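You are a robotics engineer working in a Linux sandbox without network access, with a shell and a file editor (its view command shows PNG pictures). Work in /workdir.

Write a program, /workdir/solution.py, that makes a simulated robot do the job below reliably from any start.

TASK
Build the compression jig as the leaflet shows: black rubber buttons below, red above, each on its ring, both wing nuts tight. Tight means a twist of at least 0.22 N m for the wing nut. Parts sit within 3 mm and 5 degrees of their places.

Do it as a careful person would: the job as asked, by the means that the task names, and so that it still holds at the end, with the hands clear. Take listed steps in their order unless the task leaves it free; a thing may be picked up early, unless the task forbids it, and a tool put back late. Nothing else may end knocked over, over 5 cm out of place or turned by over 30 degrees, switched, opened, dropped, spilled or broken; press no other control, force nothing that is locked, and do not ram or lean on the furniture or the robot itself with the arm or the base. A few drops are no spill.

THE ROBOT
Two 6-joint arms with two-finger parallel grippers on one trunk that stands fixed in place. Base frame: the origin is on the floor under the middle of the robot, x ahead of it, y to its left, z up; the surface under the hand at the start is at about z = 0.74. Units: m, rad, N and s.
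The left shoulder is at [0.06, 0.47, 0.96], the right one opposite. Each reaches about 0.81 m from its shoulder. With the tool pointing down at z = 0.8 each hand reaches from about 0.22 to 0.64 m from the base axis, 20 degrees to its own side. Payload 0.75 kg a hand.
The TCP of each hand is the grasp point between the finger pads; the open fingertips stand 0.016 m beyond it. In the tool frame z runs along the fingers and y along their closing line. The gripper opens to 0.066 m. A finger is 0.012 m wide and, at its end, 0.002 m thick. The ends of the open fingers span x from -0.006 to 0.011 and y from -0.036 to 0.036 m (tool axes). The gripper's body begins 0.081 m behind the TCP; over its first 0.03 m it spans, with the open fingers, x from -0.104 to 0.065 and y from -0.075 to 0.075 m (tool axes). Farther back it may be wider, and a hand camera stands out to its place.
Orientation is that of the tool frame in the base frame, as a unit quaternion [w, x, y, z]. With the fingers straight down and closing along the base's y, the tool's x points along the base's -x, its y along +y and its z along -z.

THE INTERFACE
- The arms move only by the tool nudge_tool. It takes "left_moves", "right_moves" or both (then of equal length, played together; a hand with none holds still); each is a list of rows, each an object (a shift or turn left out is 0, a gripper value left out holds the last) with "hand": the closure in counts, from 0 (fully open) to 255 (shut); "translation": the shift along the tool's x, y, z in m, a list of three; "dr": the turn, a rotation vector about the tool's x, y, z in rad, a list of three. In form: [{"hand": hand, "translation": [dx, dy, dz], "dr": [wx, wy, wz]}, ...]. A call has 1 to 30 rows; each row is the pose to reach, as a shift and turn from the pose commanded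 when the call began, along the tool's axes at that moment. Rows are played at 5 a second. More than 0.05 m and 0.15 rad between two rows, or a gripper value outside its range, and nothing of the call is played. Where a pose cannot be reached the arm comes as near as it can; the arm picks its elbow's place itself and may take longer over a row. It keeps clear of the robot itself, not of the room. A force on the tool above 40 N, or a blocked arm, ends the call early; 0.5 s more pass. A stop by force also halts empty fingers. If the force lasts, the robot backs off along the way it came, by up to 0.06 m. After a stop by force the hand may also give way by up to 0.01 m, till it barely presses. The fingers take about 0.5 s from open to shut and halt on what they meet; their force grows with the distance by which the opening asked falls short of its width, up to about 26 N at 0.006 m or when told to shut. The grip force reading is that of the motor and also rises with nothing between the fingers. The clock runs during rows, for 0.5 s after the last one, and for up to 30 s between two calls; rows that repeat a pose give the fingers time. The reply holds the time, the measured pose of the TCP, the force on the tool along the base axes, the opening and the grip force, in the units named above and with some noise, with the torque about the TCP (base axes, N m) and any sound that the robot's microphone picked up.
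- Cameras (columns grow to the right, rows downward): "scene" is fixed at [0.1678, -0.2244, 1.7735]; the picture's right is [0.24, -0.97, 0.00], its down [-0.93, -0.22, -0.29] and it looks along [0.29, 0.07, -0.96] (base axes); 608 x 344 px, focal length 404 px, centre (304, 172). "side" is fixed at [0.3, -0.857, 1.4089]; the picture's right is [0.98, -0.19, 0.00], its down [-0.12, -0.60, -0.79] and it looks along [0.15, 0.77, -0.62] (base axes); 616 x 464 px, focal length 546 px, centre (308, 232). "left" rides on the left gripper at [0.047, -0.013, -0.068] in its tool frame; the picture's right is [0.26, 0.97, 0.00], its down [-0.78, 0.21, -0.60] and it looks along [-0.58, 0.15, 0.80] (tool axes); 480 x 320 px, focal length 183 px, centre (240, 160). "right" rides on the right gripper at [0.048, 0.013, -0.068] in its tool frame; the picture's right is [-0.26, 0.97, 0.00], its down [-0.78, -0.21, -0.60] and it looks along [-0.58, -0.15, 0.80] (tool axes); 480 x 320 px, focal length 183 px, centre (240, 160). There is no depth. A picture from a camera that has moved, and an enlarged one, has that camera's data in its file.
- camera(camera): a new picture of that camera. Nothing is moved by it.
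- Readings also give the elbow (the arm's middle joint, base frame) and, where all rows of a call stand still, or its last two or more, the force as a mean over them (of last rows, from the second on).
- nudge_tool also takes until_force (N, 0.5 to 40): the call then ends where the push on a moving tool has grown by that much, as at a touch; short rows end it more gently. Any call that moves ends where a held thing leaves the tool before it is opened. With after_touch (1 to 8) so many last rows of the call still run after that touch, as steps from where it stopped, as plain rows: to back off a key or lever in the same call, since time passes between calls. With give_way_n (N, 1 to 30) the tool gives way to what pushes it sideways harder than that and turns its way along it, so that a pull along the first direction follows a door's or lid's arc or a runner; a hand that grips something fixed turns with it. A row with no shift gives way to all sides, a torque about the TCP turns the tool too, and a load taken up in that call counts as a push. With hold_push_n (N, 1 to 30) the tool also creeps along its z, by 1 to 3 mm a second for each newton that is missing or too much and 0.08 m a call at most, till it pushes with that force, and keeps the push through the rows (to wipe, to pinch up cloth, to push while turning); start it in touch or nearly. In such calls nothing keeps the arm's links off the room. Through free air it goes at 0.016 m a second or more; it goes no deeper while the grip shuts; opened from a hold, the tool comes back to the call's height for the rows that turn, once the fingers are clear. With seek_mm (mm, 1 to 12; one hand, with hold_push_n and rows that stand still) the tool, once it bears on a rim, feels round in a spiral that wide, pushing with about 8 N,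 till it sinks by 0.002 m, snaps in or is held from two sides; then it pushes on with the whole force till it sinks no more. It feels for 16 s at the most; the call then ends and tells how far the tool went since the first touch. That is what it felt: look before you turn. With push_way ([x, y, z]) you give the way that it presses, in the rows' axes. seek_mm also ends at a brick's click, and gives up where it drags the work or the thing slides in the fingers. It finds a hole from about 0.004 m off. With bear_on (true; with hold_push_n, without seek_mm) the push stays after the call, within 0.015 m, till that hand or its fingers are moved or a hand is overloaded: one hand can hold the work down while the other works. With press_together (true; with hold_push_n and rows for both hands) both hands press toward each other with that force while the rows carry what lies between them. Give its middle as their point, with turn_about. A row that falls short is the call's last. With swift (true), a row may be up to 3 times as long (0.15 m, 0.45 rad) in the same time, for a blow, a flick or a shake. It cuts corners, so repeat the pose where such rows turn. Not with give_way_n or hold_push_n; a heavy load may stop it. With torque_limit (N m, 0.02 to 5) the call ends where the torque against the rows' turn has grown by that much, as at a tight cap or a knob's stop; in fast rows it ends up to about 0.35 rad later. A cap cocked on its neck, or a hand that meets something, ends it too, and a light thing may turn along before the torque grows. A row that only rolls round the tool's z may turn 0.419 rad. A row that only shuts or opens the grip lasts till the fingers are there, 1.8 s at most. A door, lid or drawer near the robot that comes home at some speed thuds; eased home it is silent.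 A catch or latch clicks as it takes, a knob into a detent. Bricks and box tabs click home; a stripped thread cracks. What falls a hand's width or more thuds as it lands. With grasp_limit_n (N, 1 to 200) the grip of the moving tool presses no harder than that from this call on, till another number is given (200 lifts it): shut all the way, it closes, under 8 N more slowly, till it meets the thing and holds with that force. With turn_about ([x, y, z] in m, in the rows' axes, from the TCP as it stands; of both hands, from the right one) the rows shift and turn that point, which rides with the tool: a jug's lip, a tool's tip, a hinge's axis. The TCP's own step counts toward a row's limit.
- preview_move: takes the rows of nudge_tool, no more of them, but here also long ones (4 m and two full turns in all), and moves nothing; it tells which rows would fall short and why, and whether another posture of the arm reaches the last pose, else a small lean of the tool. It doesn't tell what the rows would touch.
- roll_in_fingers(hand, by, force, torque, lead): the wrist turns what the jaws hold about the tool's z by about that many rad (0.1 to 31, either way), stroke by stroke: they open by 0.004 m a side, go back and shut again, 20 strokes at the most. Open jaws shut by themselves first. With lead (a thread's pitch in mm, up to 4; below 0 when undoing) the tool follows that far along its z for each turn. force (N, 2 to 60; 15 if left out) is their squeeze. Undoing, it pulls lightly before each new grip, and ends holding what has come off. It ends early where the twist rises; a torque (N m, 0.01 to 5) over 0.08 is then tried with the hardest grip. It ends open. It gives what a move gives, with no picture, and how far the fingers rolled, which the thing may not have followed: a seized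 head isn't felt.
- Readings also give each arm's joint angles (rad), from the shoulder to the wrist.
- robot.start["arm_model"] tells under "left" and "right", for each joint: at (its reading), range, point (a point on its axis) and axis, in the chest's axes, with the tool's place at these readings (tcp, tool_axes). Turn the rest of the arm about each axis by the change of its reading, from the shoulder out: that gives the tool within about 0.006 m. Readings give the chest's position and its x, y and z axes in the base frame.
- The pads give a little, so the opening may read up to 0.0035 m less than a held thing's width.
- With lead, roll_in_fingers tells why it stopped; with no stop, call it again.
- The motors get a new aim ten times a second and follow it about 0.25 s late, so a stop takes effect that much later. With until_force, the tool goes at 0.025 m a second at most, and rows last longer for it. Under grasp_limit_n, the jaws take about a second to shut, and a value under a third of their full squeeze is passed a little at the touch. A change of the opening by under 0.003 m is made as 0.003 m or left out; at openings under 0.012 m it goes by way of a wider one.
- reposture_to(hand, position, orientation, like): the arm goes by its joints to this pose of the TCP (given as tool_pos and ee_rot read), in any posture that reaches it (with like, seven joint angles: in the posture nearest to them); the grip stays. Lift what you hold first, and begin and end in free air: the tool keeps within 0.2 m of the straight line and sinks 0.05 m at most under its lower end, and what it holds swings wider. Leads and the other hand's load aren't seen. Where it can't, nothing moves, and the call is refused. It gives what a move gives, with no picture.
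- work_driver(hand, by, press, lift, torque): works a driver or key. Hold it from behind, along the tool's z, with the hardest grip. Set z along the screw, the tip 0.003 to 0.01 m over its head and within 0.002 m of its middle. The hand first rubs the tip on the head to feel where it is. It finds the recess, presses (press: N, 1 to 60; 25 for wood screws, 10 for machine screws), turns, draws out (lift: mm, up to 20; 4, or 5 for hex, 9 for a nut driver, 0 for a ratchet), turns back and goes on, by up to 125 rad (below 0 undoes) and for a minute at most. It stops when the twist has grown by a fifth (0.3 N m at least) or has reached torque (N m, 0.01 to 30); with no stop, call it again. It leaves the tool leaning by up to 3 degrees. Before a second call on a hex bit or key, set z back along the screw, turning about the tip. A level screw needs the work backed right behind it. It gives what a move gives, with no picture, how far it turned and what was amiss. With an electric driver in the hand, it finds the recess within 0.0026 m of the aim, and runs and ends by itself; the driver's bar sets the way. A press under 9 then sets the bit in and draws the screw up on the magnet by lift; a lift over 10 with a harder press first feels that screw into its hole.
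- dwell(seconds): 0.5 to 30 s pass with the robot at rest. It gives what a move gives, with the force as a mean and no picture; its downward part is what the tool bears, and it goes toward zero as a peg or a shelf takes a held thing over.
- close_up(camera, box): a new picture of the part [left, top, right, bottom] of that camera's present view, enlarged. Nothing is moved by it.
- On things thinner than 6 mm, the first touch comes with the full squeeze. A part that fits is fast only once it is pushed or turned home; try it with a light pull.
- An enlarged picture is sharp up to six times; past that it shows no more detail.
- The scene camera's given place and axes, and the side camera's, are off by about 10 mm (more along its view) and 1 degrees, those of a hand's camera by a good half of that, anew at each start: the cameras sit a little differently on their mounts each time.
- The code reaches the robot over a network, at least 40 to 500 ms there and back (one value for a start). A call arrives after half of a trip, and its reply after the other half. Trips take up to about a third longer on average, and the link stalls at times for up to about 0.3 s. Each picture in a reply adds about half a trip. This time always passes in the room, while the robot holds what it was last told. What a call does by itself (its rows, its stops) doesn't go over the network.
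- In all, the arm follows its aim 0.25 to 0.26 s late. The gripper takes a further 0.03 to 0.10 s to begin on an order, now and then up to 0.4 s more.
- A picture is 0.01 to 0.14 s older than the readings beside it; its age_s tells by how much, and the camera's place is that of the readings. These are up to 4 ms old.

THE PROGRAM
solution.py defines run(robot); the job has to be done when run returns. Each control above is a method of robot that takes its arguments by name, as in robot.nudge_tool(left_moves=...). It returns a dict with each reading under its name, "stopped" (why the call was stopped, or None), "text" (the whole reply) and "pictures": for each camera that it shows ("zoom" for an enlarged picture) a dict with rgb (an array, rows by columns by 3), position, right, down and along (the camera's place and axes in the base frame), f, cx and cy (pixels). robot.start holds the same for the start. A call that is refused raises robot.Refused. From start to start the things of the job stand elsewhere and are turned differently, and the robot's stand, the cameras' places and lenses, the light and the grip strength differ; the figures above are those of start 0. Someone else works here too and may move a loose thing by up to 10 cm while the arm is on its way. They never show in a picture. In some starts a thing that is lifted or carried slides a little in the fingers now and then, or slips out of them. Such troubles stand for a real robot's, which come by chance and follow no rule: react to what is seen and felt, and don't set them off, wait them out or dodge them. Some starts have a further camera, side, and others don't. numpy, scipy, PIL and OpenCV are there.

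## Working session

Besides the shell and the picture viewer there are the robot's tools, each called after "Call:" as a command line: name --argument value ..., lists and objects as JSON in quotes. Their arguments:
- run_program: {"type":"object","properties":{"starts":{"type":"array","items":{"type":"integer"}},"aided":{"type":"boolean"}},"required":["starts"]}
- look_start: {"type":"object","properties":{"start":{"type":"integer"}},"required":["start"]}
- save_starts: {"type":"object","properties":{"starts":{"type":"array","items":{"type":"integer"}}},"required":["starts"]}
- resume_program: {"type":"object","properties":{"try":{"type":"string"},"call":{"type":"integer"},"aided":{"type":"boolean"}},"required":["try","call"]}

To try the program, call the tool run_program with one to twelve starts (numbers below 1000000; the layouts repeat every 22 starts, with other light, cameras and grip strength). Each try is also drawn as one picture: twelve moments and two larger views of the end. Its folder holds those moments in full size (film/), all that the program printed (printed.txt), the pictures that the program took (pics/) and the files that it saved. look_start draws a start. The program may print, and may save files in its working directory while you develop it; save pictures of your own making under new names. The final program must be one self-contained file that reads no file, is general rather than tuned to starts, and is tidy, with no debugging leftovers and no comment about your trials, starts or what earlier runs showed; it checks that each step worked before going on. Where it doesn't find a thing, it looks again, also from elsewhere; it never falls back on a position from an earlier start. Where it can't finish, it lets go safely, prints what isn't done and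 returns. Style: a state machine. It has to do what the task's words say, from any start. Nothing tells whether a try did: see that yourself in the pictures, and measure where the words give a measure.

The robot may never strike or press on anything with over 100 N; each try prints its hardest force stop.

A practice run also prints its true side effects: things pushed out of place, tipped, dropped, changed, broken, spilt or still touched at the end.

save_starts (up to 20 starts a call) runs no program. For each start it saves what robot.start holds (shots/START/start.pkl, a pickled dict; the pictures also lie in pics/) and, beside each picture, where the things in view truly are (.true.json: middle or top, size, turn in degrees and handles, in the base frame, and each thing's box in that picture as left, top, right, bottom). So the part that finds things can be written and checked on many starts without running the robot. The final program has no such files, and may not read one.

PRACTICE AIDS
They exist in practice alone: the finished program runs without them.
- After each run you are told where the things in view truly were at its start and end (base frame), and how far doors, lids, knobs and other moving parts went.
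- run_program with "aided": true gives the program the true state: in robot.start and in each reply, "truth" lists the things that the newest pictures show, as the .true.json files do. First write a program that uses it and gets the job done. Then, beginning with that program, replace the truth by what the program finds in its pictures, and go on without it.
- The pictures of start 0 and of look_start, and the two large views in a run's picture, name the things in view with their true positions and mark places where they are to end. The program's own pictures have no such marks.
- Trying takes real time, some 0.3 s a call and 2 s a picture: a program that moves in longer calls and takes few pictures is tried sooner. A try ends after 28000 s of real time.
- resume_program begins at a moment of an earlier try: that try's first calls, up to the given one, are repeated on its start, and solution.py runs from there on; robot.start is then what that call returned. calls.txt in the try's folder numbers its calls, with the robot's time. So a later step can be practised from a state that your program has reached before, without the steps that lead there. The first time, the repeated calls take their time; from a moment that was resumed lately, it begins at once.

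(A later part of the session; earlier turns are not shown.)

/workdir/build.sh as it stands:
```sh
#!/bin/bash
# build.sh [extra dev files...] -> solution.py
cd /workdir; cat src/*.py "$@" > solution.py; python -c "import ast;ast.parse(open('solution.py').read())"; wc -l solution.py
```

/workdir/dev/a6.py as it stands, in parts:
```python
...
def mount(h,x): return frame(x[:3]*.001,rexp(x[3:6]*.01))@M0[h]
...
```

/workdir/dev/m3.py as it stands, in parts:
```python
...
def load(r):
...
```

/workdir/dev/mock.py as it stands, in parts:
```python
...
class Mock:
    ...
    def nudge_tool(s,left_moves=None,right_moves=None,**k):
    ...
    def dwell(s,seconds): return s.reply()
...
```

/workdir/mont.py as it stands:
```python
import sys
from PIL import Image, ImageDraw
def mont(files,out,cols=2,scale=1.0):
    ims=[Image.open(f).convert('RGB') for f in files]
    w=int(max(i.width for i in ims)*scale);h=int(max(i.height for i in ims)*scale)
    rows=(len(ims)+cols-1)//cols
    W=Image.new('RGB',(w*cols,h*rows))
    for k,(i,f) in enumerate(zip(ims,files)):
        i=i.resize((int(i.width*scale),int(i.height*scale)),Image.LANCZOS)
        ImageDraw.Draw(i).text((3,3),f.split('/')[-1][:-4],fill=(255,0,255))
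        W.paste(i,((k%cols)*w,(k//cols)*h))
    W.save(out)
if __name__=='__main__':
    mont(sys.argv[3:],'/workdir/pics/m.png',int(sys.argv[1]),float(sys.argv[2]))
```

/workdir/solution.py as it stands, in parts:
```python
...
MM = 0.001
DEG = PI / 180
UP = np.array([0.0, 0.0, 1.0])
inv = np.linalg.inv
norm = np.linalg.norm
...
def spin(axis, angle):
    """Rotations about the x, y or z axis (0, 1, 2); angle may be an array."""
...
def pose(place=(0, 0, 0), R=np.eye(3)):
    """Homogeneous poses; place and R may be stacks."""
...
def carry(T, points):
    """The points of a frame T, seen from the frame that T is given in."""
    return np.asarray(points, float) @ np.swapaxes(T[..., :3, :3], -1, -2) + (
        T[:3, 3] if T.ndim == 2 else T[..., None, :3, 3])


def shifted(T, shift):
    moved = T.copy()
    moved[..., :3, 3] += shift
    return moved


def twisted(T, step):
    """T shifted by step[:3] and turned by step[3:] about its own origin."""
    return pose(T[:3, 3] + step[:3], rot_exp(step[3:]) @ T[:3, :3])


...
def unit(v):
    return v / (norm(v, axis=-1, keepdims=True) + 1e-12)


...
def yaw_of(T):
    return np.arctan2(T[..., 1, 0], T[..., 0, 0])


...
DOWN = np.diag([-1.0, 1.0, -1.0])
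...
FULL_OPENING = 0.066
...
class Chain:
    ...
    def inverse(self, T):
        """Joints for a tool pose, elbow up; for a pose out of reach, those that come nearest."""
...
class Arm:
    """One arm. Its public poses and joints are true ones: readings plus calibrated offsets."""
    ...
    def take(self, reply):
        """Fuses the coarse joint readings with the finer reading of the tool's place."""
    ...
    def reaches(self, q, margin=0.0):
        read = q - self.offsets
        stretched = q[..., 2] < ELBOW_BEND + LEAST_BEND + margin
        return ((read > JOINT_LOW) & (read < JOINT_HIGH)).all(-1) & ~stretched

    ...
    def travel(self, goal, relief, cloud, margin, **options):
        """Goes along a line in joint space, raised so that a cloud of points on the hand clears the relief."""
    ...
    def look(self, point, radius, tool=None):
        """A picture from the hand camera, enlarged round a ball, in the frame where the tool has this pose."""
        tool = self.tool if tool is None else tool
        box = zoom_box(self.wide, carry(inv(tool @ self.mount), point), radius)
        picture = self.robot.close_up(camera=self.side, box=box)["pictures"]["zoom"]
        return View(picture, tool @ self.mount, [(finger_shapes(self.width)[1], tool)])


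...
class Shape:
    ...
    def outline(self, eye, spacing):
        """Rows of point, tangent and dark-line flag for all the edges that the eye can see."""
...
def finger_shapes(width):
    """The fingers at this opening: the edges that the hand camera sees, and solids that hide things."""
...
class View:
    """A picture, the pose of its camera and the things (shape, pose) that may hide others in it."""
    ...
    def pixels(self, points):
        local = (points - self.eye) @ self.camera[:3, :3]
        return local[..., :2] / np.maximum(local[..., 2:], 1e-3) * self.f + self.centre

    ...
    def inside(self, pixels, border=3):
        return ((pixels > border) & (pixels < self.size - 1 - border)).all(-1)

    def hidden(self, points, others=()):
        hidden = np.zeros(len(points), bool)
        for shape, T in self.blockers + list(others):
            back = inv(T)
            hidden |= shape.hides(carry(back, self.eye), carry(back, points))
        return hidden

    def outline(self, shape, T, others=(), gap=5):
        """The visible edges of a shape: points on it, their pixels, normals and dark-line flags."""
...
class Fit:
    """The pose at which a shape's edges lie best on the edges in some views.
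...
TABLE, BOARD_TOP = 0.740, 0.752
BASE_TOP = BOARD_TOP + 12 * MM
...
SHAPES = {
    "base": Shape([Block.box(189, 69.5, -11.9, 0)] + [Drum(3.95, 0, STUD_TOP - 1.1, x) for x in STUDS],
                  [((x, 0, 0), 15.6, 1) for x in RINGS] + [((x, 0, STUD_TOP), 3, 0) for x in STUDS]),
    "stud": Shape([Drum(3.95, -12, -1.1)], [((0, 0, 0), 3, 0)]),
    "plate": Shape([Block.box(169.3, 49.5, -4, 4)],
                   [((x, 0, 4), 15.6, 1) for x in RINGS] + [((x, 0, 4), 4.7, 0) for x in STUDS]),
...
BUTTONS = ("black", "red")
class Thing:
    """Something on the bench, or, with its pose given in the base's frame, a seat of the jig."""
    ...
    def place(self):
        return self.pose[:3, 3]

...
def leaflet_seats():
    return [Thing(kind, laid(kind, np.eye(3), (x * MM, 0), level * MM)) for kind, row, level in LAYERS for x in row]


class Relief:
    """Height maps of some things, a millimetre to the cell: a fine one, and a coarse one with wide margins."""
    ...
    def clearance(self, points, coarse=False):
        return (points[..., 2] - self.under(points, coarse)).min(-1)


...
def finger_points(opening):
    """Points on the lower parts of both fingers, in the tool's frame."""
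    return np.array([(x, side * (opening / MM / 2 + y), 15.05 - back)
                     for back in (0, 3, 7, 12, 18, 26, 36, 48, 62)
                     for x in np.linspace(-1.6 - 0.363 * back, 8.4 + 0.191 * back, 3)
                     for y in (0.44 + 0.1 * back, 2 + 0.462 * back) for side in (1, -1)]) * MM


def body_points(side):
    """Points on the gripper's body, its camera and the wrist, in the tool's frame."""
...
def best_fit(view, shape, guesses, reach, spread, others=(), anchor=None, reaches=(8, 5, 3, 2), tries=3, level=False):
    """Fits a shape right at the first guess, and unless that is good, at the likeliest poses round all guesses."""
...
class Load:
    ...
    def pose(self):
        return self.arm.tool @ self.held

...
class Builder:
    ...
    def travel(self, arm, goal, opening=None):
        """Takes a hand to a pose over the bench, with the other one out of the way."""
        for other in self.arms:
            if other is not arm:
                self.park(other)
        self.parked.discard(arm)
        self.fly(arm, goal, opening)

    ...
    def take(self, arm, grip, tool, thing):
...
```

```bash
cd /workdir; cat > dev/peep.py <<'E'


def peepholes(arm, base, relief):
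    """Tool poses from which the hand camera looks in under the plates from one side, the best first."""
    middle, fingers = carry(base, UP * 16 * MM), finger_shapes(FULL_OPENING)[1]
    tools = np.array([pose(middle - distance * way - R @ arm.mount[:3, 3], R)
                      for side in yaw_of(base) + np.array([-115, -90, -65, 65, 90, 115]) * DEG
                      for way in spin(2, side) @ spin(1, np.array([22, 28, 34]) * DEG) @ [1, 0, 0]
                      for swing in np.arange(-45, 46, 15) * DEG for lean in np.arange(-45, 1, 15) * DEG
                      for R in [spin(2, side + swing) @ spin(1, lean) @ DOWN]
                      for distance in (0.17, 0.21, 0.26)])
    q, hand = arm.chain.inverse(tools), np.vstack([finger_points(FULL_OPENING), body_points(arm.side)])
    good = arm.reaches(q, 0.25) & (abs(q[:, 3]) < 1.3) & (relief.clearance(carry(tools, hand), coarse=True) > 18 * MM)
    view, ranked = View(arm.wide, pose()), []
    row = carry(base, np.array([(x, 0, z) for x in range(-50, 51, 10) for z in (0, 33)]) * MM)
    for k in np.flatnonzero(good):
        view.camera, view.blockers = tools[k] @ arm.mount, [(fingers, tools[k])]
        seen = np.mean(view.inside(view.pixels(row), 25) & ~view.hidden(row))
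        eye = carry(inv(base), view.eye) - UP * 16 * MM
        ranked.append((3 * seen - norm(eye) / 0.15 + 2 * abs(unit(eye)[1]), k))
    return [tools[k] for _, k in sorted(ranked, reverse=True)]


def under_plates(arm, base, name=None):
    seats = leaflet_seats()
    view = arm.look(carry(base, UP * 16 * MM), 0.085)
    stack = lambda B, skip=None: [(s.shape, B @ s.pose) for s in seats if s is not skip]
    fit = best_fit(view, SHAPES['base'], [twisted(base, np.r_[0, 0, 0, 0, 0, a * DEG]) for a in (0, -3, 3, -6, 6)], 25 * MM, [0.02] * 3 + [0.1] * 3, stack(base), reaches=(14, 10, 6, 4, 3, 2, 2))
    B = fit.pose; out = []; im = view.rgb.copy()
    for u in view.outline(SHAPES['base'], B, stack(B))[1]: im[int(u[1]), int(u[0])] = (0, 255, 0)
    for s in seats:
        if s.kind in BUTTONS:
            others = stack(B, s) + [(SHAPES['base'], B)]
            f = max((Fit([(view, s.shape, others)], B @ shifted(s.pose, [0, y * MM, 0]), [3 * MM, 3 * MM, .1 * MM, 1e-3, 1e-3, 1e-3], reaches=(4, 3, 2, 2)) for y in range(-10, 11, 2)), key=lambda f: f.evidence)
            out.append('%s%+.0f[%.1f,%.1f]%.2f' % (s.kind[0], s.place[0] / .036, *((carry(inv(B), f.pose[:3, 3]) - s.place)[:2] * 1e3), f.support))
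            for u in view.outline(s.shape, f.pose, others)[1]: im[int(u[1]), int(u[0])] = (0, 255, 255)
    if name: cv2.imwrite(name + '.png', im[..., ::-1])
    return B, '%.2f ' % fit.trust + ' '.join(out)
E
cat > dev/watch.py <<'E'


def run(robot):
    t = [x for x in robot.camera(camera='scene')['truth']]
    B = [x for x in t if x['name'].startswith('compression jig base')][0]
    base = pose(B['centre'][:2] + [BASE_TOP], spin(2, B['yaw'] * DEG))
    arm = Arm(robot, 'right')
    board = Thing('board', pose([0.395, -0.19, BOARD_TOP]))
    relief = Relief([board, Thing('beam', pose()), Thing('base', base), Thing('leaflet', pose([0.6, -0.235, TABLE]))] + [Thing(s.kind, base @ s.pose) for s in leaflet_seats()])
    robot.nudge_tool(right_moves=[dict(translation=[0, 0, -0.03]), dict(translation=[0, 0, -0.06], hand=0)])
    arm.take(robot.dwell(seconds=0.5)); arm.aim = arm.read.copy()
    P = peepholes(arm, base, relief); print(len(P), P[0].round(3))
    cloud = np.vstack([finger_points(FULL_OPENING), body_points('right')])
    arm.travel(shifted(P[0], UP * 8 * MM), relief, cloud, 40 * MM, opening=FULL_OPENING, pace=0.035, turn=0.22)
    for k in range(7):
        base, text = under_plates(arm, base, 'u%d' % k); print(k, text)
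        arm.take(robot.dwell(seconds=20))
E
./build.sh dev/peep.py dev/watch.py; python - <<'E'
import solution as S, numpy as np, pickle
st=pickle.load(open([f for f in __import__('glob').glob('shots/*/start.pkl')][0],'rb'))
class R:
    start=st
    def camera(s,camera): return st
arm=S.Arm(R(),'right'); base=S.pose([.363,-.083,S.BASE_TOP],S.spin(2,118*S.DEG))
relief = S.Relief([S.Thing('board', S.pose([0.395, -0.19, S.BOARD_TOP])), S.Thing('beam', S.pose()), S.Thing('base', base), S.Thing('leaflet', S.pose([0.6, -0.235, S.TABLE]))] + [S.Thing(s.kind, base @ s.pose) for s in S.leaflet_seats()])
P=S.peepholes(arm,base,relief); print(len(P))
v=S.View(arm.wide,S.pose())
for T in P[:4]:
    v.camera=T@arm.mount; print(T[:3,3].round(3),S.carry(S.inv(base),v.eye).round(3),v.pixels(base[:3,3]).round(),arm.chain.inverse(T).round(1))
E
```

```text
2428 solution.py
305
[ 0.274 -0.13   0.792] [0.    0.15  0.096] [239. 229.] [1.  0.5 1.9 0.  0.8 0.3]
[ 0.285 -0.12   0.807] [0.    0.15  0.096] [231. 180.] [ 1.   0.4  2.  -0.2  0.5  0.4]
[ 0.448 -0.024  0.792] [ 0.    -0.15   0.096] [283. 226.] [ 0.9  1.1  0.6 -0.   1.4 -2.8]
[ 0.278 -0.142  0.792] [0.    0.15  0.096] [283. 226.] [1.  0.4 1.9 0.  0.8 0.5]
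```

```bash
cd /workdir && cat dev/watch.py && cat dev/peep.py && wc -l src/*.py
```

```text
def run(robot):
    t = [x for x in robot.camera(camera='scene')['truth']]
    B = [x for x in t if x['name'].startswith('compression jig base')][0]
    base = pose(B['centre'][:2] + [BASE_TOP], spin(2, B['yaw'] * DEG))
    arm = Arm(robot, 'right')
    board = Thing('board', pose([0.395, -0.19, BOARD_TOP]))
    relief = Relief([board, Thing('beam', pose()), Thing('base', base), Thing('leaflet', pose([0.6, -0.235, TABLE]))] + [Thing(s.kind, base @ s.pose) for s in leaflet_seats()])
    robot.nudge_tool(right_moves=[dict(translation=[0, 0, -0.03]), dict(translation=[0, 0, -0.06], hand=0)])
    arm.take(robot.dwell(seconds=0.5)); arm.aim = arm.read.copy()
    P = peepholes(arm, base, relief); print(len(P), P[0].round(3))
    cloud = np.vstack([finger_points(FULL_OPENING), body_points('right')])
    arm.travel(shifted(P[0], UP * 8 * MM), relief, cloud, 40 * MM, opening=FULL_OPENING, pace=0.035, turn=0.22)
    for k in range(7):
        base, text = under_plates(arm, base, 'u%d' % k); print(k, text)
        arm.take(robot.dwell(seconds=20))


def peepholes(arm, base, relief):
    """Tool poses from which the hand camera looks in under the plates from one side, the best first."""
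    middle, fingers = carry(base, UP * 16 * MM), finger_shapes(FULL_OPENING)[1]
    tools = np.array([pose(middle - distance * way - R @ arm.mount[:3, 3], R)
                      for side in yaw_of(base) + np.array([-115, -90, -65, 65, 90, 115]) * DEG
                      for way in spin(2, side) @ spin(1, np.array([22, 28, 34]) * DEG) @ [1, 0, 0]
                      for swing in np.arange(-45, 46, 15) * DEG for lean in np.arange(-45, 1, 15) * DEG
                      for R in [spin(2, side + swing) @ spin(1, lean) @ DOWN]
                      for distance in (0.17, 0.21, 0.26)])
    q, hand = arm.chain.inverse(tools), np.vstack([finger_points(FULL_OPENING), body_points(arm.side)])
    good = arm.reaches(q, 0.25) & (abs(q[:, 3]) < 1.3) & (relief.clearance(carry(tools, hand), coarse=True) > 18 * MM)
    view, ranked = View(arm.wide, pose()), []
    row = carry(base, np.array([(x, 0, z) for x in range(-50, 51, 10) for z in (0, 33)]) * MM)
    for k in np.flatnonzero(good):
        view.camera, view.blockers = tools[k] @ arm.mount, [(fingers, tools[k])]
        seen = np.mean(view.inside(view.pixels(row), 25) & ~view.hidden(row))
        eye = carry(inv(base), view.eye) - UP * 16 * MM
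        ranked.append((3 * seen - norm(eye) / 0.15 + 2 * abs(unit(eye)[1]), k))
    return [tools[k] for _, k in sorted(ranked, reverse=True)]


def under_plates(arm, base, name=None):
    seats = leaflet_seats()
    view = arm.look(carry(base, UP * 16 * MM), 0.085)
    stack = lambda B, skip=None: [(s.shape, B @ s.pose) for s in seats if s is not skip]
    fit = best_fit(view, SHAPES['base'], [twisted(base, np.r_[0, 0, 0, 0, 0, a * DEG]) for a in (0, -3, 3, -6, 6)], 25 * MM, [0.02] * 3 + [0.1] * 3, stack(base), reaches=(14, 10, 6, 4, 3, 2, 2))
    B = fit.pose; out = []; im = view.rgb.copy()
    for u in view.outline(SHAPES['base'], B, stack(B))[1]: im[int(u[1]), int(u[0])] = (0, 255, 0)
    for s in seats:
        if s.kind in BUTTONS:
            others = stack(B, s) + [(SHAPES['base'], B)]
            f = max((Fit([(view, s.shape, others)], B @ shifted(s.pose, [0, y * MM, 0]), [3 * MM, 3 * MM, .1 * MM, 1e-3, 1e-3, 1e-3], reaches=(4, 3, 2, 2)) for y in range(-10, 11, 2)), key=lambda f: f.evidence)
            out.append('%s%+.0f[%.1f,%.1f]%.2f' % (s.kind[0], s.place[0] / .036, *((carry(inv(B), f.pose[:3, 3]) - s.place)[:2] * 1e3), f.support))
            for u in view.outline(s.shape, f.pose, others)[1]: im[int(u[1]), int(u[0])] = (0, 255, 255)
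    if name: cv2.imwrite(name + '.png', im[..., ::-1])
    return B, '%.2f ' % fit.trust + ' '.join(out)
   104 src/10_geometry.py
   314 src/20_arm.py
   295 src/30_view.py
    93 src/40_parts.py
   333 src/50_survey.py
   443 src/60_plan.py
   247 src/70_sight.py
   544 src/80_build.py
  2373 total
```

Call:
resume_program --try "032_start131" --call 1067 --aided true

```text
start 131: the program ran to its end; ended at 1846 s after 20 calls; force stops 0; side effects: none; picture: runs/036_start131/film.png
truly, at the start (base frame, m): compression jig base middle [0.441, -0.16, 0.79], turned 106.0 degrees; brass spacer middle [0.257, -0.238, 0.757], turned 89.0 degrees; brass spacer middle [0.308, 0.09, 0.757], turned 174.0 degrees; black rubber button middle [0.307, -0.349, 0.758], turned 145.0 degrees; black rubber button middle [0.448, -0.526, 0.758], turned -53.0 degrees; black rubber button middle [0.248, -0.413, 0.758], turned -14.0 degrees; pressure plate middle [0.415, 0.04, 0.766], turned -90.0 degrees; brass spacer middle [0.319, 0.151, 0.757], turned 136.0 degrees; brass spacer middle [0.287, 0.035, 0.757], turned 111.0 degrees; red rubber button middle [0.326, -0.211, 0.758], turned -168.0 degrees; red rubber button middle [0.395, -0.414, 0.758], turned 152.0 degrees; red rubber button middle [0.34, -0.503, 0.758], turned 130.0 degrees; pressure plate middle [0.5, 0.04, 0.766], turned -90.0 degrees; thick washer middle [0.48, -0.35, 0.762], turned -90.0 degrees; thick washer middle [0.48, -0.41, 0.762], turned -90.0 degrees; wing nut middle [0.436, -0.329, 0.76], turned 90.0 degrees
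truly, at the end (base frame, m): compression jig base middle [0.363, -0.083, 0.79], turned 118.0 degrees; brass spacer middle [0.33, -0.022, 0.789], turned 101.0 degrees; brass spacer middle [0.396, -0.145, 0.789], turned 141.0 degrees; black rubber button middle [0.363, -0.083, 0.77], turned 128.0 degrees; black rubber button middle [0.379, -0.114, 0.77], turned -58.0 degrees; pressure plate middle [0.363, -0.084, 0.78], turned 118.0 degrees; brass spacer middle [0.33, -0.021, 0.769], turned 142.0 degrees; red rubber button middle [0.379, -0.115, 0.79], turned -96.0 degrees; red rubber button middle [0.346, -0.051, 0.79], turned -166.0 degrees; red rubber button middle [0.364, -0.083, 0.79], turned -172.0 degrees; pressure plate middle [0.363, -0.084, 0.8], turned -62.0 degrees; thick washer middle [0.331, -0.021, 0.807], turned -78.0 degrees; thick washer middle [0.395, -0.145, 0.806], turned -69.0 degrees; wing nut middle [0.396, -0.145, 0.818], turned -16.0 degrees; wing nut middle [0.33, -0.022, 0.819], turned 10.0 degrees; compression jig kit board middle [0.395, -0.19, 0.752], turned -90.0 degrees
305 [[-0.731 -0.682  0.     0.274]
 [-0.682  0.731  0.    -0.13 ]
 [ 0.     0.    -1.     0.792]
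 [ 0.     0.     0.     1.   ]]
0 0.83 b-1[2.9,-8.6]0.70 b+0[0.5,5.4]0.62 b+1[1.2,9.4]0.58 r-1[-0.8,-10.7]0.27 r+0[-1.7,2.4]0.35 r+1[1.7,8.7]0.57
1 0.83 b-1[2.5,-7.8]0.64 b+0[2.6,3.2]0.56 b+1[1.0,0.8]0.64 r-1[-0.5,-4.8]0.35 r+0[-1.2,5.2]0.35 r+1[1.7,8.6]0.58
2 0.85 b-1[-0.6,13.4]0.68 b+0[-0.3,6.1]0.57 b+1[-0.2,-5.8]0.60 r-1[-3.0,-8.2]0.38 r+0[-0.1,1.6]0.31 r+1[1.5,8.6]0.51
3 0.75 b-1[-1.0,3.0]0.72 b+0[-0.1,6.4]0.84 b+1[-0.2,2.4]0.77 r-1[0.4,9.0]0.28 r+0[-1.5,-7.0]0.36 r+1[0.9,9.4]0.36
4 0.72 b-1[-0.2,-6.5]0.93 b+0[-0.7,6.7]0.83 b+1[0.9,1.2]0.76 r-1[2.9,-5.9]0.60 r+0[1.0,2.3]0.35 r+1[-1.2,-6.4]0.40
5 0.75 b-1[-1.0,-2.4]0.93 b+0[-1.1,4.7]0.85 b+1[1.2,9.1]0.75 r-1[4.1,-4.5]0.83 r+0[3.7,7.6]0.45 r+1[-2.2,-6.2]0.33
6 0.77 b-1[-0.0,-10.7]0.90 b+0[-0.3,8.6]0.82 b+1[0.5,3.2]0.76 r-1[1.0,4.8]0.79 r+0[3.9,9.4]0.38 r+1[-0.9,-4.1]0.32
```

```bash
cd /workdir && ls runs/036_start131/ && python mont.py 2 0.8 runs/036_start131/u0.png runs/036_start131/u2.png runs/036_start131/u4.png runs/036_start131/u6.png
```

```text
calls.txt
film
film.png
pics
printed.txt
solution.py
u0.png
u1.png
u2.png
u3.png
u4.png
u5.png
u6.png
```

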